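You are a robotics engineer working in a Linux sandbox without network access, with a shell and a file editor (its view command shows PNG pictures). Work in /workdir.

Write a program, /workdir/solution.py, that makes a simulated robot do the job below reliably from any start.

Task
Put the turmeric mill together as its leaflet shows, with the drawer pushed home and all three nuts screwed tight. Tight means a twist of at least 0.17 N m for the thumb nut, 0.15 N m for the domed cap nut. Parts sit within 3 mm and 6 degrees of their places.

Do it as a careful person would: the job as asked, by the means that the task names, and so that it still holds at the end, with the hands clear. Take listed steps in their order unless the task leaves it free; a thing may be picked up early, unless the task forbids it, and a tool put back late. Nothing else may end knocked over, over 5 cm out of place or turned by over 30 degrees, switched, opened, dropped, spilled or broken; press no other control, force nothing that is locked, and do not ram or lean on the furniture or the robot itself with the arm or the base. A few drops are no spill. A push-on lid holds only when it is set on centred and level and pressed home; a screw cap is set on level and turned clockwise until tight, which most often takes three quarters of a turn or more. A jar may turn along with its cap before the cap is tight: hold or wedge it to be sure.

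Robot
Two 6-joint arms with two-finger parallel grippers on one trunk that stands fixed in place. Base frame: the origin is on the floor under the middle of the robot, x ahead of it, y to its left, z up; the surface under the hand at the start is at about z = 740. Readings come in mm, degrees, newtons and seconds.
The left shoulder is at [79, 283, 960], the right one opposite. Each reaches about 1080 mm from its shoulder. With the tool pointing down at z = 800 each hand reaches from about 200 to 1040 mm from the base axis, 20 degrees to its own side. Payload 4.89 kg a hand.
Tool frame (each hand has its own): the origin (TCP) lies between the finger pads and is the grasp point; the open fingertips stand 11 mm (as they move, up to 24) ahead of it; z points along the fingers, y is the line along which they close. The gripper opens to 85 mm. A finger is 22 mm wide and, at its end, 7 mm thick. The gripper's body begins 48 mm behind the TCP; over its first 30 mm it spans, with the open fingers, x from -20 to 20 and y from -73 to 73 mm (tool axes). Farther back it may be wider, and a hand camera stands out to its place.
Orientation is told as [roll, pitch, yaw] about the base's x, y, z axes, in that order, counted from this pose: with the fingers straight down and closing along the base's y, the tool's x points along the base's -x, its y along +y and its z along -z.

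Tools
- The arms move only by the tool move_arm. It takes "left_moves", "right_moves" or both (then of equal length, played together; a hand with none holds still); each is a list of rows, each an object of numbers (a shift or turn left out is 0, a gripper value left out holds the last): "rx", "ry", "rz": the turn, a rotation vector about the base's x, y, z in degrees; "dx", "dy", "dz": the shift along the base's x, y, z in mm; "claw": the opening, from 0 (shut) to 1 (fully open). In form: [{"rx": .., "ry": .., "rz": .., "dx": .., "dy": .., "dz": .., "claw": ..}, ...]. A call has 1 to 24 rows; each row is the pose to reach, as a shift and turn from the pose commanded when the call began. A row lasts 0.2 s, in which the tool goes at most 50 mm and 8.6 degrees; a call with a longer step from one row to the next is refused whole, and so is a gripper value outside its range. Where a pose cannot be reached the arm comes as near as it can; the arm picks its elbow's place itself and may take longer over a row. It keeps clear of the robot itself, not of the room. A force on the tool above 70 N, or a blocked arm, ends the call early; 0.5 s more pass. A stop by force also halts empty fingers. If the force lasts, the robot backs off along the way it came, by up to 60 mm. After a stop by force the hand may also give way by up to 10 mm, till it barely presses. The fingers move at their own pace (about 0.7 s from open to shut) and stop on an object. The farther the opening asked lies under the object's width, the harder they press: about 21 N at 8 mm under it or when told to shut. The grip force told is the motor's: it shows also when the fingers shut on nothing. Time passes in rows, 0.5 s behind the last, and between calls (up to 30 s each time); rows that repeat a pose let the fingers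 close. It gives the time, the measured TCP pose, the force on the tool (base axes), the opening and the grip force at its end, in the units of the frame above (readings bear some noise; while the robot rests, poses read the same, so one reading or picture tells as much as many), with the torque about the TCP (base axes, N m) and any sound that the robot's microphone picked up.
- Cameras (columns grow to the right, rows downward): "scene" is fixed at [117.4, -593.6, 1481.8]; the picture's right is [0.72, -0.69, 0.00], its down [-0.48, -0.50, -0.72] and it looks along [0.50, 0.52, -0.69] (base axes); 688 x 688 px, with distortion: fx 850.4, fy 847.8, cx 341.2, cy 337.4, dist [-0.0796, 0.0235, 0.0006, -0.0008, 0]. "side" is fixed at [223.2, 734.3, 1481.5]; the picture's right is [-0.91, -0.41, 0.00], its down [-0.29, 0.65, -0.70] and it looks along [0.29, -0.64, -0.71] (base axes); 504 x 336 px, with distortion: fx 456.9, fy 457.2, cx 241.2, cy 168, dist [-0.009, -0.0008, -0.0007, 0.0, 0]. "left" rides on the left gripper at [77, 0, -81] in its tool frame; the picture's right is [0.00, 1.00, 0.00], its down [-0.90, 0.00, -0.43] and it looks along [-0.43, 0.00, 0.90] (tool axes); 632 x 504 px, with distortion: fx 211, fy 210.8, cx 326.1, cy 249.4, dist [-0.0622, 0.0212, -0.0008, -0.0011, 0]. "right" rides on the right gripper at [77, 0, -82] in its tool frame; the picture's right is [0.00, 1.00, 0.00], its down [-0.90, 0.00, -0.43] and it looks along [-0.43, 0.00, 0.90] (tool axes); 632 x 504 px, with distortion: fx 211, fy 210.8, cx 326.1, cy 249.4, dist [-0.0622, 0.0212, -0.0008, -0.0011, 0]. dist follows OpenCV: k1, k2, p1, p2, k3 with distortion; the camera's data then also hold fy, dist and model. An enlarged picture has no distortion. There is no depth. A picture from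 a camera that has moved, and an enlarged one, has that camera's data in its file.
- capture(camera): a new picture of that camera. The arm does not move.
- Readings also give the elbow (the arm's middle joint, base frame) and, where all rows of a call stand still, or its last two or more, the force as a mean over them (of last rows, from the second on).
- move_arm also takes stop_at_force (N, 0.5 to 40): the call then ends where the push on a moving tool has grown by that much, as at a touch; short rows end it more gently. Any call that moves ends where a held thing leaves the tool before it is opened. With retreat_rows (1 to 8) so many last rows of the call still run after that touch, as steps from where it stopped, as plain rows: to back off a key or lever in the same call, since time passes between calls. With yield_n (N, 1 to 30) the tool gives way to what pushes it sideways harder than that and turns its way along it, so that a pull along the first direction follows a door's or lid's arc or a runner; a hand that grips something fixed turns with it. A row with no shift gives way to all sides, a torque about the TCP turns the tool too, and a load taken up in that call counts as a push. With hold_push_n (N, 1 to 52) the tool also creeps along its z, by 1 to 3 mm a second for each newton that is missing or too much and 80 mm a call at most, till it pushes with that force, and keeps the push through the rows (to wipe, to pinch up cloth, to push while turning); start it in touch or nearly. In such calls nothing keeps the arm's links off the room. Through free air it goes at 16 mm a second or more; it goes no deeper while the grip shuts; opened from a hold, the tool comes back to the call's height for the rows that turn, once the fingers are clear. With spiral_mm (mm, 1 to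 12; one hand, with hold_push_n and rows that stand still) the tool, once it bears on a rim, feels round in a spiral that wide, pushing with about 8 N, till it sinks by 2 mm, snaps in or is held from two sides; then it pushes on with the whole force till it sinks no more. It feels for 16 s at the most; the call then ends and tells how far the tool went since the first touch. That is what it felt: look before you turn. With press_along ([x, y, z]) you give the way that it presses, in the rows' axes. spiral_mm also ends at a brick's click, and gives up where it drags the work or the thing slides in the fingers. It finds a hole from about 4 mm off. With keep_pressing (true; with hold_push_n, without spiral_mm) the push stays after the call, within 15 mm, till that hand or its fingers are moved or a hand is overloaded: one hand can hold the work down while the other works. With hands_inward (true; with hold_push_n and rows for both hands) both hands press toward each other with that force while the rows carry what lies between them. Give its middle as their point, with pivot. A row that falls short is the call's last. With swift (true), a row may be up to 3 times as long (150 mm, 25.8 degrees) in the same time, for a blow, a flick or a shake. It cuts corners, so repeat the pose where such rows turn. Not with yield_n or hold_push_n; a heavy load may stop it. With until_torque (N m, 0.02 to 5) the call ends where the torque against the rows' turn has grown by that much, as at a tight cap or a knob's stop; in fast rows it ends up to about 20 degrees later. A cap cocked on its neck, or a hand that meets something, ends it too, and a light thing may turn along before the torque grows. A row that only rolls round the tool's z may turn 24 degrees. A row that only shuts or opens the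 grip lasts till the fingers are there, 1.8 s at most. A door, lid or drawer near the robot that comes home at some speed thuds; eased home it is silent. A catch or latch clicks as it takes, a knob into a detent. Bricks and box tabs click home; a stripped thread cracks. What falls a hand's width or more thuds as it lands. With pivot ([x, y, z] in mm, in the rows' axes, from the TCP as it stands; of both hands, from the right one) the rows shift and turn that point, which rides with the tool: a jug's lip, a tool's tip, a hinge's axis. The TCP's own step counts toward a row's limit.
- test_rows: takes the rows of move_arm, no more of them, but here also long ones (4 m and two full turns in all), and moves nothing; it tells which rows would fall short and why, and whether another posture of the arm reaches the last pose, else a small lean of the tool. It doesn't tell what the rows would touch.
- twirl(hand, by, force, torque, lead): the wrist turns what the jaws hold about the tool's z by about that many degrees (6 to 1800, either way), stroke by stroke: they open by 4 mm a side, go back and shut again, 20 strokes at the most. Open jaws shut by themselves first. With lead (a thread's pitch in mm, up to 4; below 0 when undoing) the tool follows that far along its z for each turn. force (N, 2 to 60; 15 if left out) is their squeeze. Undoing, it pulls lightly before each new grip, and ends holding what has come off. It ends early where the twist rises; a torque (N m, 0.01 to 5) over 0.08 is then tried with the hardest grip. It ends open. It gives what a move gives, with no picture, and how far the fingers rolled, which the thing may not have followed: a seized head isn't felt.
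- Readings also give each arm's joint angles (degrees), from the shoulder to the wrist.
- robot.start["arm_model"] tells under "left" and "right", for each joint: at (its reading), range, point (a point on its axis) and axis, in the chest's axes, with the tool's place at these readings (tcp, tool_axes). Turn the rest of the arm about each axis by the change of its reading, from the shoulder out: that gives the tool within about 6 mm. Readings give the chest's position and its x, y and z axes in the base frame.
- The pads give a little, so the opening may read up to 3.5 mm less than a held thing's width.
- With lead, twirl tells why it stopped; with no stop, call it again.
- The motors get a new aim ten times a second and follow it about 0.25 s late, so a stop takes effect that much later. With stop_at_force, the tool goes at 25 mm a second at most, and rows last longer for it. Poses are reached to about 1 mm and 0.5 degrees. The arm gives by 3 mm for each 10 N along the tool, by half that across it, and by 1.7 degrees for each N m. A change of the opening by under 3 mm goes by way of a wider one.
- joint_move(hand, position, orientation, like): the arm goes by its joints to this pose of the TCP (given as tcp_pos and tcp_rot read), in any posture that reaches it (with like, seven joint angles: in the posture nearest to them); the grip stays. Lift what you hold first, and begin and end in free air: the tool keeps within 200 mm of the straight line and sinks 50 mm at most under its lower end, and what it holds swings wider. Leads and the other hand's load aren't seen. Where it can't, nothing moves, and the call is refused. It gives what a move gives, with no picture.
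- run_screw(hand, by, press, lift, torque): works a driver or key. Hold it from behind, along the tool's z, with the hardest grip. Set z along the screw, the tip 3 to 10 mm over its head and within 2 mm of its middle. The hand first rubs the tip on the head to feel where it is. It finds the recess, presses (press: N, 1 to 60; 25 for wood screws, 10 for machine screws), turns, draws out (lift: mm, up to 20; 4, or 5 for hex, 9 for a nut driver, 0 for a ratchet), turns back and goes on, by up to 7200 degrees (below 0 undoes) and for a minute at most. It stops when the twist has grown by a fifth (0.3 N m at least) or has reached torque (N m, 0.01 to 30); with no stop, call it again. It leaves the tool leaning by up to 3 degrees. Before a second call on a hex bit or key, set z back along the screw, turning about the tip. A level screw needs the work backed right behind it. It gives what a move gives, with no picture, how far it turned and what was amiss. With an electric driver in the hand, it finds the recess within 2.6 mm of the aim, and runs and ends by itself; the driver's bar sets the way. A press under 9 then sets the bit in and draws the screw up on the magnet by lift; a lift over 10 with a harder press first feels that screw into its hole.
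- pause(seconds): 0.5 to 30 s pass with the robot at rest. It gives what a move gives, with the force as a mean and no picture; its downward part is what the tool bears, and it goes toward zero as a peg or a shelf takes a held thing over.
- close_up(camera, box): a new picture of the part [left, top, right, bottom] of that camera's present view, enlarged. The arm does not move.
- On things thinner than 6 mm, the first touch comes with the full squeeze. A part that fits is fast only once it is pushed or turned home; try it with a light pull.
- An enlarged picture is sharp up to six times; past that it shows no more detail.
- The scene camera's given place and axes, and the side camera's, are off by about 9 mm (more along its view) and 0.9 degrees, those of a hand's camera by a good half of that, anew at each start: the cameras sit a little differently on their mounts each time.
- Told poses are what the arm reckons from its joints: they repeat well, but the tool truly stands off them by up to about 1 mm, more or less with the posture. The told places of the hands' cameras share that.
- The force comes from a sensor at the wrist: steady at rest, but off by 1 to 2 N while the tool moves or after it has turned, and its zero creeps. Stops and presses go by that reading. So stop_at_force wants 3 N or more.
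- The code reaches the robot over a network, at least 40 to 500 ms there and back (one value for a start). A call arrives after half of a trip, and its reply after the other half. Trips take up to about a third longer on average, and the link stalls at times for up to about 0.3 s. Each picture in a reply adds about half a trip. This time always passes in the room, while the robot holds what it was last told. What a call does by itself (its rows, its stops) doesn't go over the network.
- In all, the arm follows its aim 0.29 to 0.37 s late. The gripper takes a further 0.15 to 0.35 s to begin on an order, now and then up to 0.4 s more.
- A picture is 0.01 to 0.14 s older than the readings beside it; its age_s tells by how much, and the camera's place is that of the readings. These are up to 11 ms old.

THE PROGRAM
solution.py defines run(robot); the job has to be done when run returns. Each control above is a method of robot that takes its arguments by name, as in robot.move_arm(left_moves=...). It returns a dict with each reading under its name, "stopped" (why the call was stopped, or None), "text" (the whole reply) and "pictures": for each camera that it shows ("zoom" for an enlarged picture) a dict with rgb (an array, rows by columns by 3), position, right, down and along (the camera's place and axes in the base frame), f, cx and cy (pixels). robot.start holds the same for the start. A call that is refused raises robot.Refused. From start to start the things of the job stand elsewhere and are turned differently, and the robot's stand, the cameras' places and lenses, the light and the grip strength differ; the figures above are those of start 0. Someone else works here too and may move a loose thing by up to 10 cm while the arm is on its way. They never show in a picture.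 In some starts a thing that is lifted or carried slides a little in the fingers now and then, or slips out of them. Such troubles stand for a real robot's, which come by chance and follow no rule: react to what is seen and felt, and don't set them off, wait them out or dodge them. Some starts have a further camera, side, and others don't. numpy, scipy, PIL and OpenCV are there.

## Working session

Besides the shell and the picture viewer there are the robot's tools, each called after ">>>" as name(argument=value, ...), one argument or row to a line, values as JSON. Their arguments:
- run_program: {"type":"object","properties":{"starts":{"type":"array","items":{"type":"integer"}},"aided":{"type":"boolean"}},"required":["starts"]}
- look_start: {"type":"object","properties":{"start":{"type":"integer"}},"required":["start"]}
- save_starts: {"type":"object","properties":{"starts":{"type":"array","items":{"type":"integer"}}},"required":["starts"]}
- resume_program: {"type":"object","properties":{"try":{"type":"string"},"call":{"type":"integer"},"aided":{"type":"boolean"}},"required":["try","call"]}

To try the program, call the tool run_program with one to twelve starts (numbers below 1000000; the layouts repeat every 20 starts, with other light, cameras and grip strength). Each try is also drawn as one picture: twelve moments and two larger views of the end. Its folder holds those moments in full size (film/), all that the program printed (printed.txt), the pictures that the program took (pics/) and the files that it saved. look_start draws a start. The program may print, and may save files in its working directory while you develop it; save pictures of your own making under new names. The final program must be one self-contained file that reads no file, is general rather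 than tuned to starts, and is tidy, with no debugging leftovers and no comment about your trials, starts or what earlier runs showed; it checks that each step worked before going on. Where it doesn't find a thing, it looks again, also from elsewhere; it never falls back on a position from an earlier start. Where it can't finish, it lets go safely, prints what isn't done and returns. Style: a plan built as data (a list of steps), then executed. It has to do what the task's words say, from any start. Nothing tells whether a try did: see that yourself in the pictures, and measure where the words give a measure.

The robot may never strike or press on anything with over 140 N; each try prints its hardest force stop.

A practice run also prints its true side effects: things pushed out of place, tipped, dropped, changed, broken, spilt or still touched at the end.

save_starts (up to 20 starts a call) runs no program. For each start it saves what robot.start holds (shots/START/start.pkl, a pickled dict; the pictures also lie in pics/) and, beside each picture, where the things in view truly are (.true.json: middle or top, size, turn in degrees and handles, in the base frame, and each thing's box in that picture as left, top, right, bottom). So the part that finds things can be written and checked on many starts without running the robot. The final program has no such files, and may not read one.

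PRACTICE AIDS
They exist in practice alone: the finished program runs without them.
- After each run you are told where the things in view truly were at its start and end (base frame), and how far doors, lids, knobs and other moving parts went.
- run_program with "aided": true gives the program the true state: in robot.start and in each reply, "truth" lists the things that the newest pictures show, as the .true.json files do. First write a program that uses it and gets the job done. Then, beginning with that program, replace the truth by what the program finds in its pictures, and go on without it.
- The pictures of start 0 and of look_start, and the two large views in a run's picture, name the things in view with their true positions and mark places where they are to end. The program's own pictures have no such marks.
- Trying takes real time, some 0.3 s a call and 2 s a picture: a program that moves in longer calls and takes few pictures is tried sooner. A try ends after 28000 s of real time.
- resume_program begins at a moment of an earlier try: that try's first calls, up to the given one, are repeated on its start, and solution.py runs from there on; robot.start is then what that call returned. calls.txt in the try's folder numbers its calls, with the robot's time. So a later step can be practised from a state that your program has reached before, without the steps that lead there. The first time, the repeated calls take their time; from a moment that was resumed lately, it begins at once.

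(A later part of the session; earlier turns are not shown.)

>>> run_program(
  starts=[51,52,53,54,55,56,57,58,59,60,61,63],
  aided=true,
)

```text
start 51: the program ran to its end; ended at 938 s after 398 calls; force stops 0; side effects: none; picture: runs/023_start51/film.png
truly, at the start (base frame, mm): mill box middle [569.0, 34.0, 787.0], turned -102.0 degrees; mill drawer middle [493.0, 203.0, 761.0], turned -92.0 degrees; ring burr middle [717.0, 242.0, 755.0], turned -78.0 degrees; burr shaft middle [654.0, 212.0, 803.0], turned -105.0 degrees; mill hopper middle [598.0, -158.0, 766.0], turned -77.0 degrees; hopper lid middle [458.0, 313.0, 753.0], turned -79.0 degrees; grind collar middle [587.0, 301.0, 746.0], turned 89.0 degrees; mill crank middle [729.0, -110.0, 758.0], turned -69.0 degrees; thumb nut middle [340.0, 76.0, 748.0], turned 46.0 degrees; thumb nut middle [730.0, 20.0, 748.0], turned -18.0 degrees; domed cap nut middle [452.0, -146.0, 750.0], turned 106.0 degrees; day turntable middle [590.0, -375.0, 767.0], turned -90.0 degrees
truly, at the end (base frame, mm): mill box middle [569.0, 34.0, 787.0], turned -102.0 degrees; mill drawer middle [538.0, 41.0, 773.0], turned -102.0 degrees; ring burr middle [569.0, 34.0, 815.0], turned -75.0 degrees; burr shaft middle [569.0, 34.0, 863.0], turned 74.0 degrees; mill hopper middle [568.0, 34.0, 844.0], turned -103.0 degrees; hopper lid middle [569.0, 34.0, 876.0], turned -69.0 degrees; grind collar middle [569.0, 34.0, 896.0], turned 91.0 degrees; mill crank middle [562.0, -3.0, 922.0], turned -102.0 degrees; thumb nut middle [612.0, -33.0, 830.0], turned -101.0 degrees; thumb nut middle [526.0, 101.0, 830.0], turned -23.0 degrees; domed cap nut middle [569.0, 34.0, 924.0], turned -140.0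 degrees; day turntable middle [590.0, -375.0, 767.0], turned -90.0 degrees; carousel foot middle [590.0, -590.0, 815.0], turned -90.0 degrees; column sleeve middle [722.0, -542.0, 764.0], turned -90.0 degrees; ginger shot bottle middle [615.0, -718.0, 782.0], turned -99.0 degrees; bearing ring middle [725.0, -465.0, 746.0], turned -90.0 degrees
259 Could not put the lid on: the lid has slipped out of the fingers.
398 The mill is put together.

start 52: the program ran to its end; ended at 967 s after 481 calls; force stops 0; side effects: none; picture: runs/023_start52/film.png
truly, at the start (base frame, mm): mill box middle [631.0, -42.0, 787.0], turned -90.0 degrees; mill drawer middle [610.0, 131.0, 761.0], turned -84.0 degrees; ring burr middle [628.0, 227.0, 755.0], turned 112.0 degrees; burr shaft middle [745.0, 4.0, 803.0], turned -113.0 degrees; mill hopper middle [620.0, -229.0, 766.0], turned -94.0 degrees; hopper lid middle [755.0, 305.0, 753.0], turned 66.0 degrees; grind collar middle [724.0, 97.0, 746.0], turned 22.0 degrees; mill crank middle [770.0, -106.0, 758.0], turned -64.0 degrees; thumb nut middle [417.0, -94.0, 748.0], turned 3.0 degrees; thumb nut middle [477.0, 30.0, 748.0], turned 63.0 degrees; domed cap nut middle [410.0, 43.0, 750.0], turned -87.0 degrees; day turntable middle [640.0, -425.0, 767.0], turned -90.0 degrees; bearing ring middle [775.0, -515.0, 746.0], turned -90.0 degrees; column sleeve middle [772.0, -592.0, 764.0], turned -90.0 degrees
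truly, at the end (base frame, mm): mill box middle [630.0, -42.0, 787.0], turned -90.0 degrees; mill drawer middle [599.0, -42.0, 773.0], turned -90.0 degrees; ring burr middle [631.0, -42.0, 815.0], turned 111.0 degrees; burr shaft middle [630.0, -41.0, 863.0], turned -95.0 degrees; mill hopper middle [630.0, -42.0, 844.0], turned -90.0 degrees; hopper lid middle [630.0, -41.0, 876.0], turned 71.0 degrees; grind collar middle [630.0, -41.0, 896.0], turned 22.0 degrees; mill crank middle [630.0, -80.0, 922.0], turned -90.0 degrees; thumb nut middle [575.0, 14.0, 830.0], turned -5.0 degrees; thumb nut middle [686.0, -98.0, 830.0], turned -122.0 degrees; domed cap nut middle [630.0, -41.0, 924.0], turned 26.0 degrees; day turntable middle [640.0, -425.0, 767.0], turned -90.0 degrees; carousel foot middle [640.0, -640.0, 815.0], turned -90.0 degrees; bearing ring middle [775.0, -515.0, 746.0], turned -90.0 degrees; column sleeve middle [772.0, -592.0, 764.0], turned -90.0 degrees
32 Could not slide the drawer in: the drawer has slid in the fingers.
350 Could not screw the cap nut tight: the cap nut did not go in.
391 Could not screw the cap nut tight: the cap nut did not go in.
481 The mill is put together.

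start 53: the program ran to its end; ended at 984 s after 433 calls; force stops 0; side effects: none; picture: runs/023_start53/film.png
truly, at the start (base frame, mm): mill box middle [663.0, -25.0, 787.0], turned 72.0 degrees; mill drawer middle [774.0, 136.0, 761.0], turned 98.0 degrees; ring burr middle [651.0, 160.0, 755.0], turned -106.0 degrees; burr shaft middle [792.0, 47.0, 803.0], turned -80.0 degrees; mill hopper middle [743.0, -248.0, 766.0], turned -107.0 degrees; hopper lid middle [613.0, 283.0, 753.0], turned 45.0 degrees; grind collar middle [789.0, 271.0, 746.0], turned 135.0 degrees; mill crank middle [567.0, -247.0, 758.0], turned 51.0 degrees; thumb nut middle [830.0, -13.0, 748.0], turned -10.0 degrees; thumb nut middle [590.0, 105.0, 748.0], turned -83.0 degrees; domed cap nut middle [469.0, -202.0, 750.0], turned 163.0 degrees; day turntable middle [690.0, -475.0, 767.0], turned -90.0 degrees; bearing ring middle [825.0, -565.0, 746.0], turned -90.0 degrees; mill leaflet middle [967.0, -8.0, 873.0], turned -90.0 degrees
truly, at the end (base frame, mm): mill box middle [663.0, -25.0, 787.0], turned 72.0 degrees; mill drawer middle [693.0, -35.0, 773.0], turned 72.0 degrees; ring burr middle [664.0, -25.0, 815.0], turned -109.0 degrees; burr shaft middle [663.0, -26.0, 863.0], turned -111.0 degrees; mill hopper middle [663.0, -25.0, 844.0], turned -108.0 degrees; hopper lid middle [663.0, -26.0, 876.0], turned 42.0 degrees; grind collar middle [663.0, -25.0, 896.0], turned 130.0 degrees; mill crank middle [673.0, 11.0, 922.0], turned 73.0 degrees; thumb nut middle [627.0, 45.0, 830.0], turned -35.0 degrees; thumb nut middle [699.0, -96.0, 830.0], turned 93.0 degrees; domed cap nut middle [663.0, -26.0, 924.0], turned 91.0 degrees; day turntable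 middle [690.0, -475.0, 767.0], turned -90.0 degrees; carousel foot middle [690.0, -690.0, 815.0], turned -90.0 degrees
47 Could not slide the drawer in: the drawer has slipped out of the fingers.
433 The mill is put together.

start 54: the program ran to its end; ended at 843 s after 367 calls; force stops 0; side effects: none; picture: runs/023_start54/film.png
truly, at the start (base frame, mm): mill box middle [507.0, 39.0, 787.0], turned -85.0 degrees; mill drawer middle [562.0, 329.0, 761.0], turned 105.0 degrees; ring burr middle [531.0, 174.0, 755.0], turned -19.0 degrees; burr shaft middle [708.0, 246.0, 803.0], turned -56.0 degrees; mill hopper middle [682.0, -89.0, 766.0], turned -96.0 degrees; hopper lid middle [747.0, 355.0, 753.0], turned 120.0 degrees; grind collar middle [822.0, 172.0, 746.0], turned 80.0 degrees; mill crank middle [814.0, -67.0, 758.0], turned 104.0 degrees; thumb nut middle [852.0, -168.0, 748.0], turned 127.0 degrees; thumb nut middle [752.0, 80.0, 748.0], turned 122.0 degrees; domed cap nut middle [642.0, 36.0, 750.0], turned 131.0 degrees; day turntable middle [690.0, -325.0, 767.0], turned -90.0 degrees; mill leaflet middle [979.0, 107.0, 873.0], turned -91.0 degrees
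truly, at the end (base frame, mm): mill box middle [507.0, 38.0, 787.0], turned -85.0 degrees; mill drawer middle [475.0, 35.0, 773.0], turned -85.0 degrees; ring burr middle [507.0, 38.0, 815.0], turned -14.0 degrees; burr shaft middle [507.0, 38.0, 863.0], turned -28.0 degrees; mill hopper middle [507.0, 39.0, 844.0], turned -85.0 degrees; hopper lid middle [507.0, 38.0, 876.0], turned 126.0 degrees; grind collar middle [507.0, 38.0, 896.0], turned 85.0 degrees; mill crank middle [509.0, 0.0, 922.0], turned -85.0 degrees; thumb nut middle [446.0, 89.0, 830.0], turned 127.0 degrees; thumb nut middle [567.0, -13.0, 830.0], turned -48.0 degrees; domed cap nut middle [507.0, 38.0, 924.0], turned -120.0 degrees; carousel foot middle [690.0, -540.0, 815.0], turned -90.0 degrees; day turntable middle [690.0, -325.0, 767.0], turned -90.0 degrees; ginger shot bottle middle [715.0, -668.0, 782.0], turned -99.0 degrees
367 The mill is put together.

start 55: the program ran to its end; ended at 844 s after 372 calls; force stops 0; side effects: none; picture: runs/023_start55/film.png
truly, at the start (base frame, mm): mill box middle [619.0, -29.0, 787.0], turned 178.0 degrees; mill drawer middle [681.0, 165.0, 761.0], turned -65.0 degrees; ring burr middle [586.0, 317.0, 755.0], turned -75.0 degrees; burr shaft middle [787.0, 126.0, 803.0], turned -65.0 degrees; mill hopper middle [658.0, -218.0, 766.0], turned -95.0 degrees; hopper lid middle [518.0, 188.0, 753.0], turned -36.0 degrees; grind collar middle [799.0, 15.0, 746.0], turned -94.0 degrees; mill crank middle [817.0, -82.0, 758.0], turned -78.0 degrees; thumb nut middle [739.0, -77.0, 748.0], turned 43.0 degrees; thumb nut middle [792.0, -247.0, 748.0], turned 145.0 degrees; domed cap nut middle [467.0, -95.0, 750.0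], turned 51.0 degrees; day turntable middle [690.0, -425.0, 767.0], turned -90.0 degrees
truly, at the end (base frame, mm): mill box middle [618.0, -29.0, 787.0], turned 178.0 degrees; mill drawer middle [620.0, 3.0, 773.0], turned 178.0 degrees; ring burr middle [619.0, -29.0, 815.0], turned -78.0 degrees; burr shaft middle [619.0, -28.0, 863.0], turned -6.0 degrees; mill hopper middle [619.0, -29.0, 844.0], turned 178.0 degrees; hopper lid middle [619.0, -29.0, 876.0], turned -38.0 degrees; grind collar middle [619.0, -29.0, 896.0], turned -96.0 degrees; mill crank middle [580.0, -25.0, 922.0], turned 177.0 degrees; thumb nut middle [677.0, 24.0, 830.0], turned 105.0 degrees; thumb nut middle [560.0, -83.0, 830.0], turned -143.0 degrees; domed cap nut middle [619.0, -28.0, 924.0], turned 40.0 degrees; day turntable middle [690.0, -425.0, 767.0], turned -90.0 degrees; carousel foot middle [690.0, -640.0, 815.0], turned -90.0 degrees
372 The mill is put together.

start 56: the program ran to its end; ended at 100 s after 54 calls; force stops 0; side effects: none; picture: runs/023_start56/film.png
truly, at the start (base frame, mm): mill box middle [619.0, 119.0, 787.0], turned -101.0 degrees; mill drawer middle [518.0, 280.0, 761.0], turned 87.0 degrees; ring burr middle [716.0, 282.0, 755.0], turned 18.0 degrees; burr shaft middle [748.0, 202.0, 803.0], turned -75.0 degrees; mill hopper middle [606.0, -97.0, 766.0], turned -115.0 degrees; hopper lid middle [720.0, 417.0, 753.0], turned 53.0 degrees; grind collar middle [419.0, 162.0, 746.0], turned -64.0 degrees; mill crank middle [751.0, -84.0, 758.0], turned -85.0 degrees; thumb nut middle [444.0, 52.0, 748.0], turned 97.0 degrees; thumb nut middle [418.0, 6.0, 748.0], turned 8.0 degrees; domed cap nut middle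 [469.0, -253.0, 750.0], turned -9.0 degrees; mill leaflet middle [900.0, 115.0, 873.0], turned -85.0 degrees; day turntable middle [640.0, -325.0, 767.0], turned -90.0 degrees
truly, at the end (base frame, mm): mill box middle [619.0, 119.0, 787.0], turned -101.0 degrees; mill drawer middle [518.0, 280.0, 761.0], turned 87.0 degrees; ring burr middle [716.0, 282.0, 755.0], turned 18.0 degrees; burr shaft middle [748.0, 202.0, 803.0], turned -75.0 degrees; mill hopper middle [606.0, -97.0, 766.0], turned -115.0 degrees; hopper lid middle [720.0, 417.0, 753.0], turned 53.0 degrees; grind collar middle [390.0, 199.0, 746.0], turned -64.0 degrees; mill crank middle [751.0, -84.0, 758.0], turned -85.0 degrees; thumb nut middle [444.0, 52.0, 748.0], turned 97.0 degrees; thumb nut middle [418.0, 6.0, 748.0], turned 8.0 degrees; domed cap nut middle [469.0, -253.0, 750.0], turned -9.0 degrees; carousel foot middle [640.0, -540.0, 815.0], turned -90.0 degrees; day turntable middle [640.0, -325.0, 767.0], turned -90.0 degrees; ginger shot bottle middle [665.0, -668.0, 782.0], turned -99.0 degrees; column sleeve middle [772.0, -492.0, 764.0], turned -90.0 degrees; turmeric shot bottle middle [665.0, -736.0, 782.0], turned -88.0 degrees
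47 Could not slide the drawer in: the drawer is out of reach.
49 Could not slide the drawer in: the drawer is out of reach.
51 Could not slide the drawer in: the drawer is out of reach.
54 Not done: slide the drawer in; push the drawer home; set the ring burr in; stand the burr shaft in it; set the hopper on its studs; screw the first thumb nut tight; screw the second thumb nut tight; put the lid on; put the collar on; put the crank on; screw the cap nut tight; point the crank as the leaflet shows.

start 57: the program ran to its end; ended at 843 s after 408 calls; force stops 0; side effects: none; picture: runs/023_start57/film.png
truly, at the start (base frame, mm): mill box middle [631.0, -18.0, 787.0], turned -86.0 degrees; mill drawer middle [633.0, 289.0, 761.0], turned 168.0 degrees; ring burr middle [497.0, 101.0, 755.0], turned 112.0 degrees; burr shaft middle [643.0, 133.0, 803.0], turned -75.0 degrees; mill hopper middle [631.0, -223.0, 766.0], turned -81.0 degrees; hopper lid middle [763.0, 309.0, 753.0], turned 45.0 degrees; grind collar middle [454.0, 190.0, 746.0], turned -119.0 degrees; mill crank middle [759.0, -146.0, 758.0], turned -89.0 degrees; thumb nut middle [745.0, 22.0, 748.0], turned 7.0 degrees; thumb nut middle [745.0, -254.0, 748.0], turned 178.0 degrees; domed cap nut middle [503.0, -94.0, 750.0], turned -52.0 degrees; day turntable middle [640.0, -425.0, 767.0], turned -90.0 degrees; bearing ring middle [775.0, -515.0, 746.0], turned -90.0 degrees; column sleeve middle [772.0, -592.0, 764.0], turned -90.0 degrees
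truly, at the end (base frame, mm): mill box middle [631.0, -19.0, 787.0], turned -86.0 degrees; mill drawer middle [599.0, -21.0, 773.0], turned -86.0 degrees; ring burr middle [630.0, -19.0, 815.0], turned 115.0 degrees; burr shaft middle [630.0, -18.0, 863.0], turned 87.0 degrees; mill hopper middle [630.0, -18.0, 844.0], turned -87.0 degrees; hopper lid middle [631.0, -19.0, 876.0], turned 48.0 degrees; grind collar middle [631.0, -19.0, 896.0], turned -115.0 degrees; mill crank middle [632.0, -57.0, 922.0], turned -88.0 degrees; thumb nut middle [690.0, -71.0, 830.0], turned -175.0 degrees; thumb nut middle [571.0, 34.0, 830.0], turned -175.0 degrees; domed cap nut middle [630.0, -18.0, 924.0], turned 85.0 degrees; day turntable middle [640.0, -425.0, 767.0], turned -90.0 degrees; carousel foot middle [640.0, -640.0, 815.0], turned -90.0 degrees; bearing ring middle [775.0, -515.0, 746.0], turned -90.0 degrees; column sleeve middle [772.0, -592.0, 764.0], turned -90.0 degrees
31 Could not slide the drawer in: the drawer has slipped out of the fingers.
408 The mill is put together.

start 58: the program ran to its end; ended at 885 s after 395 calls; force stops 0; side effects: none; picture: runs/023_start58/film.png
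truly, at the start (base frame, mm): mill box middle [668.0, -58.0, 787.0], turned -92.0 degrees; mill drawer middle [497.0, -171.0, 761.0], turned 37.0 degrees; ring burr middle [557.0, 179.0, 755.0], turned 35.0 degrees; burr shaft middle [814.0, -52.0, 803.0], turned -75.0 degrees; mill hopper middle [679.0, -266.0, 766.0], turned -74.0 degrees; hopper lid middle [723.0, 225.0, 753.0], turned -122.0 degrees; grind collar middle [534.0, 13.0, 746.0], turned -134.0 degrees; mill crank middle [797.0, -264.0, 758.0], turned -92.0 degrees; thumb nut middle [848.0, -264.0, 748.0], turned -16.0 degrees; thumb nut middle [530.0, -59.0, 748.0], turned 76.0 degrees; domed cap nut middle [474.0, -297.0, 750.0], turned -2.0 degrees; day turntable middle [690.0, -475.0, 767.0], turned -90.0 degrees
truly, at the end (base frame, mm): mill box middle [668.0, -58.0, 787.0], turned -92.0 degrees; mill drawer middle [636.0, -57.0, 773.0], turned -92.0 degrees; ring burr middle [668.0, -58.0, 815.0], turned 33.0 degrees; burr shaft middle [667.0, -57.0, 863.0], turned 85.0 degrees; mill hopper middle [667.0, -58.0, 844.0], turned -92.0 degrees; hopper lid middle [668.0, -58.0, 876.0], turned -124.0 degrees; grind collar middle [668.0, -58.0, 896.0], turned -137.0 degrees; mill crank middle [665.0, -96.0, 922.0], turned -92.0 degrees; thumb nut middle [722.0, -116.0, 830.0], turned 159.0 degrees; thumb nut middle [614.0, 0.0, 830.0], turned 86.0 degrees; domed cap nut middle [667.0, -58.0, 924.0], turned 79.0 degrees; day turntable middle [690.0, -475.0, 767.0], turned -90.0 degrees; carousel foot middle [690.0, -690.0, 815.0], turned -90.0 degrees
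395 The mill is put together.

start 59: the program ran to its end; ended at 1224 s after 565 calls; force stops 0; side effects: none; picture: runs/023_start59/film.png
truly, at the start (base frame, mm): mill box middle [682.0, -16.0, 787.0], turned -88.0 degrees; mill drawer middle [869.0, 235.0, 761.0], turned 20.0 degrees; ring burr middle [577.0, 130.0, 755.0], turned 18.0 degrees; burr shaft middle [753.0, 110.0, 803.0], turned -118.0 degrees; mill hopper middle [689.0, -268.0, 766.0], turned -105.0 degrees; hopper lid middle [641.0, 276.0, 753.0], turned -107.0 degrees; grind collar middle [435.0, 146.0, 746.0], turned -148.0 degrees; mill crank middle [830.0, -252.0, 758.0], turned -93.0 degrees; thumb nut middle [770.0, -146.0, 748.0], turned 166.0 degrees; thumb nut middle [529.0, -254.0, 748.0], turned 140.0 degrees; domed cap nut middle [460.0, -170.0, 750.0], turned -19.0 degrees; day turntable middle [690.0, -475.0, 767.0], turned -90.0 degrees
truly, at the end (base frame, mm): mill box middle [681.0, -16.0, 787.0], turned -88.0 degrees; mill drawer middle [650.0, -17.0, 773.0], turned -88.0 degrees; ring burr middle [681.0, -16.0, 815.0], turned 20.0 degrees; burr shaft middle [681.0, -15.0, 863.0], turned -92.0 degrees; mill hopper middle [682.0, -15.0, 844.0], turned -88.0 degrees; hopper lid middle [682.0, -16.0, 876.0], turned -105.0 degrees; grind collar middle [681.0, -16.0, 896.0], turned -51.0 degrees; mill crank middle [763.0, -110.0, 752.0], turned -27.0 degrees; thumb nut middle [740.0, -70.0, 830.0], turned -1.0 degrees; thumb nut middle [623.0, 38.0, 830.0], turned 158.0 degrees; domed cap nut middle [460.0, -170.0, 750.0], turned -19.0 degrees; day turntable middle [690.0, -475.0, 767.0], turned -90.0 degrees; carousel foot middle [690.0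, -690.0, 815.0], turned -90.0 degrees
79 Could not set the hopper on its studs: the hopper has slipped out of the fingers.
286 Could not put the collar on: the collar has slid in the fingers.
287 Could not put the collar on: the collar has slipped out of the fingers.
335 Could not put the crank on: the crank has slipped out of the fingers.
414 Could not put the crank on: the crank could not be taken.
488 Could not put the crank on: the crank could not be taken.
562 Could not put the crank on: the crank could not be taken.
565 Not done: put the crank on; screw the cap nut tight; point the crank as the leaflet shows.

start 60: the program ran to its end; ended at 1151 s after 504 calls; force stops 0; side effects: none; picture: runs/023_start60/film.png
truly, at the start (base frame, mm): mill box middle [568.0, -17.0, 787.0], turned -97.0 degrees; mill drawer middle [603.0, 161.0, 761.0], turned -9.0 degrees; ring burr middle [437.0, 213.0, 755.0], turned 56.0 degrees; burr shaft middle [729.0, 122.0, 803.0], turned -95.0 degrees; mill hopper middle [541.0, -196.0, 766.0], turned -96.0 degrees; hopper lid middle [547.0, 312.0, 753.0], turned 160.0 degrees; grind collar middle [708.0, 204.0, 746.0], turned -126.0 degrees; mill crank middle [701.0, -150.0, 758.0], turned 114.0 degrees; thumb nut middle [357.0, -21.0, 748.0], turned 46.0 degrees; thumb nut middle [415.0, -140.0, 748.0], turned 44.0 degrees; domed cap nut middle [446.0, 18.0, 750.0], turned -54.0 degrees; day turntable middle [590.0, -425.0, 767.0], turned -90.0 degrees; mill leaflet middle [874.0, -99.0, 873.0], turned -92.0 degrees; bearing ring middle [725.0, -515.0, 746.0], turned -90.0 degrees; column sleeve middle [722.0, -592.0, 764.0], turned -90.0 degrees; carousel leaflet middle [889.0, -640.0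, 873.0], turned -90.0 degrees
truly, at the end (base frame, mm): mill box middle [568.0, -17.0, 787.0], turned -97.0 degrees; mill drawer middle [537.0, -13.0, 773.0], turned -97.0 degrees; ring burr middle [568.0, -17.0, 815.0], turned 139.0 degrees; burr shaft middle [568.0, -17.0, 863.0], turned -102.0 degrees; mill hopper middle [568.0, -17.0, 844.0], turned -97.0 degrees; hopper lid middle [569.0, -17.0, 876.0], turned 151.0 degrees; grind collar middle [568.0, -17.0, 896.0], turned -129.0 degrees; mill crank middle [564.0, -55.0, 922.0], turned -96.0 degrees; thumb nut middle [617.0, -80.0, 830.0], turned -133.0 degrees; thumb nut middle [519.0, 45.0, 830.0], turned 19.0 degrees; domed cap nut middle [568.0, -17.0, 924.0], turned 16.0 degrees; day turntable middle [590.0, -425.0, 767.0], turned -90.0 degrees; carousel foot middle [590.0, -640.0, 815.0], turned -90.0 degrees; bearing ring middle [725.0, -515.0, 746.0], turned -90.0 degrees; column sleeve middle [722.0, -592.0, 764.0], turned -90.0 degrees; ginger shot bottle middle [615.0, -768.0, 782.0], turned -99.0 degrees
30 Could not slide the drawer in: the cap nut has slipped out of the fingers.
48 Could not slide the drawer in: the drawer caught on the box.
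77 Could not set the ring burr in: the ring burr has slipped out of the fingers.
90 Could not set the ring burr in: the ring burr has slid in the fingers.
299 Could not put the lid on: the lid has slipped out of the fingers.
424 Could not screw the cap nut tight: the cap nut has slid in the fingers.
504 The mill is put together.

start 61: the program ran to its end; ended at 971 s after 421 calls; force stops 0; side effects: none; picture: runs/023_start61/film.png
truly, at the start (base frame, mm): mill box middle [606.0, -118.0, 787.0], turned -94.0 degrees; mill drawer middle [637.0, 83.0, 761.0], turned -76.0 degrees; ring burr middle [755.0, 79.0, 755.0], turned -18.0 degrees; burr shaft middle [777.0, -25.0, 803.0], turned -71.0 degrees; mill hopper middle [646.0, -312.0, 766.0], turned -92.0 degrees; hopper lid middle [389.0, 64.0, 753.0], turned -94.0 degrees; grind collar middle [422.0, -142.0, 746.0], turned -90.0 degrees; mill crank middle [753.0, -232.0, 758.0], turned -86.0 degrees; thumb nut middle [721.0, -8.0, 748.0], turned -147.0 degrees; thumb nut middle [722.0, -88.0, 748.0], turned -50.0 degrees; domed cap nut middle [486.0, -241.0, 750.0], turned -75.0 degrees; day turntable middle [640.0, -525.0, 767.0], turned -90.0 degrees
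truly, at the end (base frame, mm): mill box middle [606.0, -118.0, 787.0], turned -94.0 degrees; mill drawer middle [574.0, -116.0, 773.0], turned -94.0 degrees; ring burr middle [606.0, -119.0, 815.0], turned -22.0 degrees; burr shaft middle [607.0, -118.0, 863.0], turned 79.0 degrees; mill hopper middle [605.0, -119.0, 844.0], turned -94.0 degrees; hopper lid middle [606.0, -118.0, 876.0], turned -98.0 degrees; grind collar middle [606.0, -118.0, 896.0], turned -103.0 degrees; mill crank middle [605.0, -156.0, 922.0], turned -94.0 degrees; thumb nut middle [554.0, -59.0, 830.0], turned -171.0 degrees; thumb nut middle [658.0, -178.0, 830.0], turned -50.0 degrees; domed cap nut middle [607.0, -118.0, 924.0], turned -12.0 degrees; day turntable middle [640.0, -525.0, 767.0], turned -90.0 degrees; carousel foot middle [640.0, -740.0, 815.0], turned -90.0 degrees
40 Could not slide the drawer in: the drawer has slipped out of the fingers.
203 Could not screw the second thumb nut tight: the thumb nut has slipped out of the fingers.
421 The mill is put together.

start 63: the program ran to its end; ended at 1095 s after 537 calls; force stops 0; side effects: ml top on the floor; picture: runs/023_start63/film.png
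truly, at the start (base frame, mm): mill box middle [668.0, -109.0, 787.0], turned -103.0 degrees; mill drawer middle [702.0, 63.0, 761.0], turned 167.0 degrees; ring burr middle [491.0, -2.0, 755.0], turned -20.0 degrees; burr shaft middle [807.0, -51.0, 803.0], turned -121.0 degrees; mill hopper middle [702.0, -303.0, 766.0], turned -90.0 degrees; hopper lid middle [674.0, 198.0, 753.0], turned -154.0 degrees; grind collar middle [578.0, 79.0, 746.0], turned -53.0 degrees; mill crank middle [818.0, -227.0, 758.0], turned -76.0 degrees; thumb nut middle [550.0, -337.0, 748.0], turned -21.0 degrees; thumb nut middle [498.0, -175.0, 748.0], turned 51.0 degrees; domed cap nut middle [519.0, -71.0, 750.0], turned 166.0 degrees; day turntable middle [690.0, -525.0, 767.0], turned -90.0 degrees; bearing ring middle [825.0, -615.0, 746.0], turned -90.0 degrees; column sleeve middle [822.0, -692.0, 764.0], turned -90.0 degrees; carousel foot middle [690.0, -740.0, 815.0], turned -90.0 degrees; mill leaflet middle [963.0, -125.0, 873.0], turned -91.0 degrees
truly, at the end (base frame, mm): mill box middle [668.0, -110.0, 787.0], turned -103.0 degrees; mill drawer middle [635.0, -101.0, 773.0], turned -104.0 degrees; ring burr middle [667.0, -110.0, 815.0], turned -18.0 degrees; burr shaft middle [668.0, -110.0, 863.0], turned -92.0 degrees; mill hopper middle [668.0, -110.0, 844.0], turned -103.0 degrees; hopper lid middle [668.0, -110.0, 876.0], turned -151.0 degrees; grind collar middle [668.0, -110.0, 896.0], turned -51.0 degrees; mill crank middle [582.0, -257.0, 758.0], turned -136.0 degrees; thumb nut middle [625.0, -43.0, 830.0], turned -35.0 degrees; thumb nut middle [710.0, -177.0, 830.0], turned -115.0 degrees; domed cap nut middle [103.0, -527.0, 10.0], turned -23.0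 degrees; day turntable middle [690.0, -525.0, 767.0], turned -90.0 degrees
345 Could not screw the cap nut tight: the cap nut has slipped out of the fingers.
370 Could not screw the cap nut tight: the cap nut is nowhere to be seen.
452 Could not screw the cap nut tight: the cap nut is nowhere to be seen.
534 Could not screw the cap nut tight: the cap nut is nowhere to be seen.
537 Not done: screw the cap nut tight; point the crank as the leaflet shows.
```

```bash
cd /workdir/my; cat src/50_bench.py
```

```text
# ---------------------------------------------------------------- finding, fetching and setting down

HIGH = TABLE + 300
SURVEY_WINDOW = (168, 30, 484, 282)
FINGER_WINDOW = (186, 230, 466, 454)
SURVEY_STOPS = (477, 637, 797)
LOOK_HEIGHT = 75.0
LEAST_ROOM, GOOD_ROOM = 4.5, 13.0
IMPOSSIBLE = -np.inf


def clearance(points, obstacles):
    """The least distance, up to 30, from the points to the columns under the obstacle points."""
    near = ((obstacles[:, :2] > points[:, :2].min(0) - 30) & (obstacles[:, :2] < points[:, :2].max(0) + 30)).all(1)
    obstacles = obstacles[near & (obstacles[:, 2] > points[:, 2].min() - 30)].astype(np.float32)
    if not len(obstacles):
        return 30.0
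    points = points[points[:, 2] < obstacles[:, 2].max() + 30].astype(np.float32)
    x, y, z = (points[:, i, None] - obstacles[:, i] for i in range(3))
    return float(np.sqrt(min((x * x + y * y + np.maximum(z, 0) ** 2).min(), 900.0)))


def any_use(arm, hold):
    return 0.0


def can_tip(arm, hold):
    return 0.0 if hold.pitch > 0 else IMPOSSIBLE


@dataclass
class Grasp:
    merit: float
    room: float
    arm: Arm
    part: Part
    grip: Grip
    turn: float

    def pose(self):
        yaw = self.part.yaw + self.turn
        return self.arm.unwound(Pose(self.part.point(*self.grip.spot) + self.grip.ahead * heading(yaw), yaw, self.grip.pitch))


class Bench:
    """What is known of the table and the parts on it, and the ways to move among them.

    A `use` is a function that tells how well an arm, with a given hold on a part, could do what comes next.
    """

    def __init__(self, robot):
        readings = dict(robot.start)
        self.arms = [Arm(robot, name, readings) for name in ('left', 'right')]
        self.box, self.parts = None, [Part(shape) for shape in LOOSE_PARTS]
        self.views, self.clutter, self.keep_free = [], np.zeros((0, 3)), np.zeros((0, 3))

    def other(self, arm):
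        return next(other for other in self.arms if other is not arm)

    def loose(self, shape=None):
        return [part for part in self.parts if not part.fitted and shape in (None, part.shape.rests[0])]

    def standing(self, *skip):
        """The box and the parts whose places are known, but for these and any in a hand."""
        skip += tuple(arm.hold.part for arm in self.arms if arm.hold)
        return [part for part in [self.box] + self.parts if part and part.place is not None and part not in skip]

    def obstacles(self, arm, *skip):
        other = self.other(arm)
        points = [self.clutter] + [part.world(part.shape.solid) for part in self.standing(*skip)]
        return np.vstack(points + [other.body(other.aim)] * other.busy)

    # Moving about

    def safe_height(self, arm, poses, opening):
        """The lowest height of the TCP at which the hand and its load pass over everything in these poses."""
        def cells(points):
            return tuple(np.clip(np.round((points[:, :2] + [0, 1000]) / 5).astype(int), 0, 399).T)

        tops, obstacles = np.full((400, 400), TABLE, np.float32), self.obstacles(arm)
        np.maximum.at(tops, cells(obstacles), obstacles[:, 2])
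        tops = cv2.dilate(tops, cv2.getStructuringElement(cv2.MORPH_ELLIPSE, (9, 9)))
        bodies = [(pose, arm.body(pose, width)) for pose in poses for width in {arm.opening, opening}]
        return max(pose.place[2] + (tops[cells(body)] - body[:, 2]).max() + 16 for pose, body in bodies)

    def travel(self, arm, goal, opening=None, alone=True):
        """Takes the hand up, across and down to a pose in free air."""
        other = self.other(arm)
        if alone and not (other.parked or other.busy):
            self.park(other)
        goal = arm.unwound(goal)
        z = self.safe_height(arm, [arm.aim] + arm.aim.steps_to(goal, 20), opening)
        if gap(arm.aim.place, goal.place) < 5 and arm.aim.angle_to(goal) < 3 and opening in (None, arm.opening):
            z = TABLE
        corners = [arm.aim.at(z)] * bool(z > arm.aim.place[2]) + [goal.at(z)] * bool(z > goal.place[2])
        if opening is not None and z > arm.aim.place[2]:
            arm.move(corners.pop(0))
        arm.move(*corners, goal, opening=opening)

    def park(self, arm):
        self.travel(arm, Pose(np.array([450, 470 * arm.side, HIGH]), 0), alone=False)
        arm.parked = True

    # Looking

    def survey(self):
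        """Pictures of the whole table, taken by both hands from high up."""
        self.views = []
        for x in SURVEY_STOPS:
            move_both({arm: Pose(np.array([x, 210 * arm.side, HIGH]), 0) for arm in self.arms}, FULL_OPEN)
            self.views += [arm.view(SURVEY_WINDOW) for arm in self.arms]
        move_both({arm: Pose(np.array([450, 470 * arm.side, HIGH]), 0) for arm in self.arms})
        for arm in self.arms:
            arm.parked = True

    def more_views(self, near=None):
        """New pictures from high up, one at a time, beginning over the given point."""
        spots = [(x, y) for y in (0, -210, 210, -420, 420) for x in (400, 560, 720)]
        if near is not None:
            spots = [near[:2] - [20, 0]] + sorted(spots, key=lambda spot: gap(spot, near))
        for yaw in (0, 90):
            for spot in spots:
                poses = {arm: Pose(at_height(np.array(spot) + 77 * heading(yaw * arm.side)[:2], HIGH), yaw * arm.side)
                         for arm in self.arms if not arm.busy}
                poses = {arm: arm.within_reach(pose) for arm, pose in poses.items() if arm.side * spot[1] > -220}
                if poses:
                    arm = max(poses, key=lambda arm: arm.side * spot[1] + 150 * (not arm.parked))
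                    self.travel(arm, poses[arm], FULL_OPEN)
                    yield arm, arm.view(SURVEY_WINDOW)

    def inspect(self, part, spot):
        """Looks straight down on a spot, and tells whether the part lies there."""
        options = [(arm, Pose(at_height(spot, TABLE + 120) + 77 * heading(yaw), yaw))
                   for arm in self.arms for yaw in range(-135, 136, 45) if not arm.busy]
        options = [(arm, pose.at(max(pose.place[2], self.safe_height(arm, [pose], FULL_OPEN)))) for arm, pose in options]
        options = [(arm, pose) for arm, pose in options if arm.reaches(pose)]
        if not options:
            return False
        arm, pose = min(options, key=lambda option: option[1].place[2] + 40 * option[0].parked
                        + abs(option[1].yaw - option[0].aim.yaw) / 5)
        self.travel(arm, pose, FULL_OPEN)
        reach = 2 * max(rest.radius for rest in part.shape.rests) + 10
        view = arm.look_at(spot + disc(reach, 0, step=reach))
        found = find_resting(view, part.shape, at_height(spot, arm.table), self.standing())
        if found:
            part.shape, part.place, part.yaw = found.shape, found.place, found.yaw
        return found is not None

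    def search(self, part):
        """Looks about till the part is found, standing or fallen over, beginning where it was last."""
        tried = []
        for arm, view in islice(self.more_views(part.last), 5 if any(arm.busy for arm in self.arms) else None):
            found = find_part([view], part.shape.rests[0], self.standing(), arm.table)
            strays = (spot for spot in find_strays(view, part.shape, self.standing(), arm.table)
                      if clearance(spot[None], self.clutter) > 8)
            spots = chain([found.place] if found else [], strays)
            for spot in islice((spot for spot in spots if all(gap(spot, old) > 15 for old in tried)), 3):
                tried.append(spot)
                if self.inspect(part, spot):
                    return
        raise Missing(f'the {part.shape.name} is nowhere to be seen')

    def find_lost(self):
        for part in self.loose():
            if part.place is None:
                self.search(part)

    def find_box(self):
        self.survey()
        boxes = [box for box in map(find_box, self.views) if box]
        extra = (find_box(view) for _, view in self.more_views())
        self.box = max(boxes, key=lambda box: box.score) if boxes else next(filter(None, extra), None)
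        if self.box is None:
            raise Trouble('the box is nowhere to be seen')
        self.box.place[2] = TABLE

    def calibrate_cameras(self):
        """Finds how each camera really sits on its hand, and the table's height as that arm reckons it."""
        for arm in self.arms:
            views, boxes = [], []
            for yaw in (40, -60):
                self.travel(arm, Pose(self.box.place + 190 * UP, yaw * arm.side), FULL_OPEN)
                views.append(arm.view((166, 72, 486, 327)))
                boxes.append(find_box(views[-1], self.box.place, 130))
                if boxes[-1] is None:
                    self.find_box()
                    raise Trouble('the box was not where it had been')
                self.box.place[:2] = boxes[-1].place[:2]
            self.park(arm)
            fingers = arm.view(FINGER_WINDOW)
            arm.mount[:], box = calibrate(views, boxes, fingers)
            if min(support(view, box.world(BOX.edges), view.unhidden())[0] for view in views) < 0.75:
                arm.mount[:] = 0
                raise Trouble(f'the pictures of the {arm.name} camera do not agree')
            self.box, arm.table = box, box.place[2]
            self.views += views

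    def find_front(self):
        """Looks at the box's faces till it finds the one with the drawer's opening."""
        faces = [Part(BOX, self.box.place, self.box.yaw + turn) for turn in (0, 90, 180, 270)]
        for face in sorted(faces, key=lambda face: -abs(heading(face.yaw)[1] - 0.1)):
            eye = face.point(0, -190, 250)
            poses = [(arm, arm.unwound(Pose(eye + 77 * heading(face.yaw + turn), face.yaw + turn)))
                     for arm in self.arms for turn in (0, 45, 90, 135, 180)]
            arm, pose = min(((arm, pose) for arm, pose in poses if arm.reaches(pose)),
                            key=lambda option: abs(option[1].yaw) - option[0].side * eye[1])
            self.travel(arm, pose, FULL_OPEN)
            view = arm.look_at(face.world(slab(-80, 80, -80, 0, BOX_TOP, 40)))
            self.views.append(view)
            if opening_contrast(view, face) > 0.08:
                self.box.yaw = wrap(face.yaw)
                return
        raise Trouble('no face of the box shows an opening')

    def find_parts(self):
        for part in self.loose():
            found = find_part(self.views, part.shape, self.standing(part), self.box.place[2])
            if found:
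                part.place, part.yaw = found.place, found.yaw
        self.clutter = map_clutter(self.views, self.standing())
        for part in self.loose():
            if part.place is None:
                self.search(part)
                self.clutter = self.clutter[np.hypot(*(self.clutter - part.place).T[:2]) > part.shape.radius + 40]

    def track_box(self, arm, view, hiding=()):
        """Measures the box anew, and with it what is fitted. Tells whether it was still about where it had been."""
        fitted = [part for part in self.parts if part.fitted]
        guess = Part(BOX, at_height(self.box.place, arm.table), self.box.yaw)
        box = measure(view, guess, view.unhidden([part for part in fitted if part.shape is not DRAWER] + list(hiding)), 4.0)
        stayed = box.score > 0.3
        if not stayed:
            box = find_box(view, guess.place, 130)
            if box is None:
                return False
            box.place[2], box.yaw = arm.table, guess.yaw + wrap(box.yaw - guess.yaw, 90)
        for part in fitted:
            part.place, part.yaw = box.world(self.box.local(part.place))[0], part.yaw + box.yaw - self.box.yaw
        self.box = box
        return stayed

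    def look_at_box(self, arm, yaw):
        for height in (215, 300, 300):
            pose = arm.unwound(Pose(self.box.place + height * UP, yaw))
            self.travel(arm, arm.within_reach(pose.at(max(pose.place[2], self.safe_height(arm, [pose], None)))))
            hiding = [arm.hold.part_at(arm.aim)] if arm.hold else []
            if self.track_box(arm, arm.look_at(self.box.world(disc(0.5 * height, BOX_TOP, step=50))), hiding):
                return
        raise Trouble('the box is not where it had been')

    # Fetching

    def best_grasp(self, part, use, rough=False):
        """The arm and the turn of the hand that suit the part, its neighbours and its use best, or None."""
        options, grips = [], part.shape.grips + (part.shape.rough_grips if rough else ())
        for arm in [arm for arm in self.arms if not arm.busy]:
            obstacles = self.obstacles(arm, part)
            for grasp in (Grasp(0.0, 0.0, arm, part, grip, turn) for grip in grips for turn in grip.turns):
                pose = grasp.pose()
                above = pose.shifted(LOOK_HEIGHT * UP)
                grasp.merit = use(arm, Hold.of(part, pose)) if arm.reaches(pose) and arm.reaches(above) else IMPOSSIBLE
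                if grasp.merit > IMPOSSIBLE:
                    grasp.room = clearance(arm.hull(pose, grasp.grip.opening), obstacles)
                    grasp.merit += (min(grasp.room, GOOD_ROOM) - (grasp.room < LEAST_ROOM) * (65 - 10 * grasp.room)
                                    + min(arm.posture(above)[0], 100) / 40 + min(arm.side * part.place[1], 0) / 100
                                    - abs(pose.yaw - arm.aim.yaw) / 120 - 0.5 * arm.parked - 6 * grasp.grip.rough)
                    options.append(grasp)
        return max(options, key=lambda grasp: grasp.merit, default=None)

    def handy(self, part, use):
        grasp = self.best_grasp(part, use)
        return grasp is not None and grasp.room >= LEAST_ROOM

    def pick(self, grasp):
        """Looks at the part from close by and takes it. Tells whether it is in the hand."""
        arm, part, grip = grasp.arm, grasp.part, grasp.grip
        part.place[2] = arm.table
        self.travel(arm, grasp.pose().shifted(LOOK_HEIGHT * UP), grip.opening)
        view = arm.look_at(part.world(np.vstack([part.shape.solid, part.shape.surround])))
        seen = measure(view, part, view.unhidden(), 8.0)
        if seen.score < part.shape.match:
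            part.lose(part.place)
            return False
        stayed = gap(seen.place, part.place) < 6
        part.place, part.yaw = seen.place, seen.yaw
        if not stayed:
            return False
        pose = grasp.pose()
        above = pose.at(arm.aim.place[2])
        arm.move(above)
        if not arm.move(pose, step=GENTLE, feel=5):
            pose = replace(pose, place=arm.read('tcp_pos'))
            if abs(arm.shut() - grip.width) < 2.5 or grip.rough and arm.opening > 9:
                arm.hold = replace(Hold.of(part, pose), rough=grip.rough)
                arm.hold.offset[1] = -(spin(arm.hold.turn) @ grip.spot)[1]
                return True
            arm.open(grip.opening)
        arm.move(above)
        return False

    def fetch(self, parts, use):
        """Takes one of these parts so that it can be used, first standing it up or making room if need be."""
        for _ in range(14):
            self.find_lost()
            lying = [part for part in parts if part.shape.tilt][:1]
            wanted, need = (lying, can_tip) if lying else (parts, use)
            grasps = [grasp for grasp in (self.best_grasp(part, need) for part in wanted) if grasp]
            grasp = max(grasps, key=lambda grasp: grasp.merit, default=None)
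            if grasp is None or grasp.room < LEAST_ROOM:
                if self.make_room(grasp.part if grasp else wanted[0], need):
                    continue
            if grasp is None:
                raise Missing(f'the {parts[0].shape.name} is out of reach')
            if self.pick(grasp):
                if not lying:
                    return grasp.arm
                self.tip_over(grasp.arm, use)
        raise Missing(f'the {parts[0].shape.name} could not be taken')

    def tip_over(self, arm, use):
        """Sets a fallen part down again with the hand leaning the other way, which turns it toward upright."""
        part, hold = arm.hold.part, arm.hold.tipped()
        part.shape, arm.hold = hold.part.shape, replace(hold, part=part)
        self.set_down(arm, can_tip if part.shape.tilt else use)
        if not part.shape.tilt:
            part.lose(part.place)
            self.inspect(part, part.last)

    def make_room(self, part, use):
        """Moves the part, or else a neighbour that hems it in, to a free spot. Tells whether anything was moved."""
        solid = part.world(part.shape.solid * [1, 1, 0])
        neighbours = [other for other in self.standing(part, self.box) if not other.fitted
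                      and gap(other.place, part.place) < other.shape.radius + part.shape.radius + 50]
        neighbours.sort(key=lambda other: clearance(solid, other.world(other.shape.solid)))
        grasps = [grasp for grasp in (self.best_grasp(other, any_use, rough=True) for other in [part] + neighbours) if grasp]
        grasp = max(grasps, key=lambda grasp: min(grasp.room, LEAST_ROOM), default=None)
        if grasp is None or grasp.room < 1:
            return False
        if self.pick(grasp):
            self.set_down(grasp.arm, *((use,) if grasp.part is part else (any_use, part)))
        return True

    def free_pose(self, arm, use, away_from):
        """The nearest pose in which the held part stands free on the table and can be taken again for its use."""
        hold, shape = arm.hold, arm.hold.part.shape
        obstacles, here = self.obstacles(arm), hold.part_at(arm.aim)
        taken = cKDTree(np.vstack([obstacles, self.keep_free])[:, :2])
        spots = [np.array([x, self.box.place[1] + y, arm.table]) for x in range(330, 800, 20) for y in range(-340, 341, 20)]
        if away_from:
            spots = [spot for spot in spots if gap(spot, away_from.place) > shape.radius + away_from.shape.radius + 60]
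        for margin in (35, 18):
            for spot in sorted(spots, key=lambda spot: gap(spot, here.place) + 0.3 * gap(spot, self.box.place)):
                for turn in (0, 45, -45, 90, -90, 135, -135, 180) if taken.query(spot[:2])[0] > margin else ():
                    part, pose = Part(shape, spot, here.yaw + turn), arm.unwound(hold.pose_for(spot, here.yaw + turn))
                    if (taken.query(part.world(shape.solid)[:, :2])[0].min() > margin
                            and arm.reaches(pose) and arm.reaches(pose.shifted(LOOK_HEIGHT * UP))
                            and clearance(arm.hull(pose, shape.grip.opening), obstacles) > 10):
                        grasp = self.best_grasp(part, use)
                        if grasp and grasp.room > 10:
                            return pose
                        if not shape.period:
                            break
        raise Missing(f'there is no free spot for the {shape.name}')

    def set_down(self, arm, use=any_use, away_from=None):
        pose, rough = self.free_pose(arm, use, away_from), arm.hold.rough
        self.travel(arm, pose.shifted(25 * UP))
        arm.move(pose.shifted(-3 * UP), step=CAREFUL, feel=4)
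        part = self.let_go(arm)
        part.place[2] = arm.table
        if rough:
            part.lose(part.place)
        arm.move(arm.aim.shifted(LOOK_HEIGHT * UP))

    @staticmethod
    def let_go(arm):
        part, now = arm.hold.part, arm.hold.part_at(replace(arm.aim, place=arm.read('tcp_pos')))
        part.place, part.yaw = now.place, now.yaw
        arm.open(part.shape.grip.opening)
        return part
```

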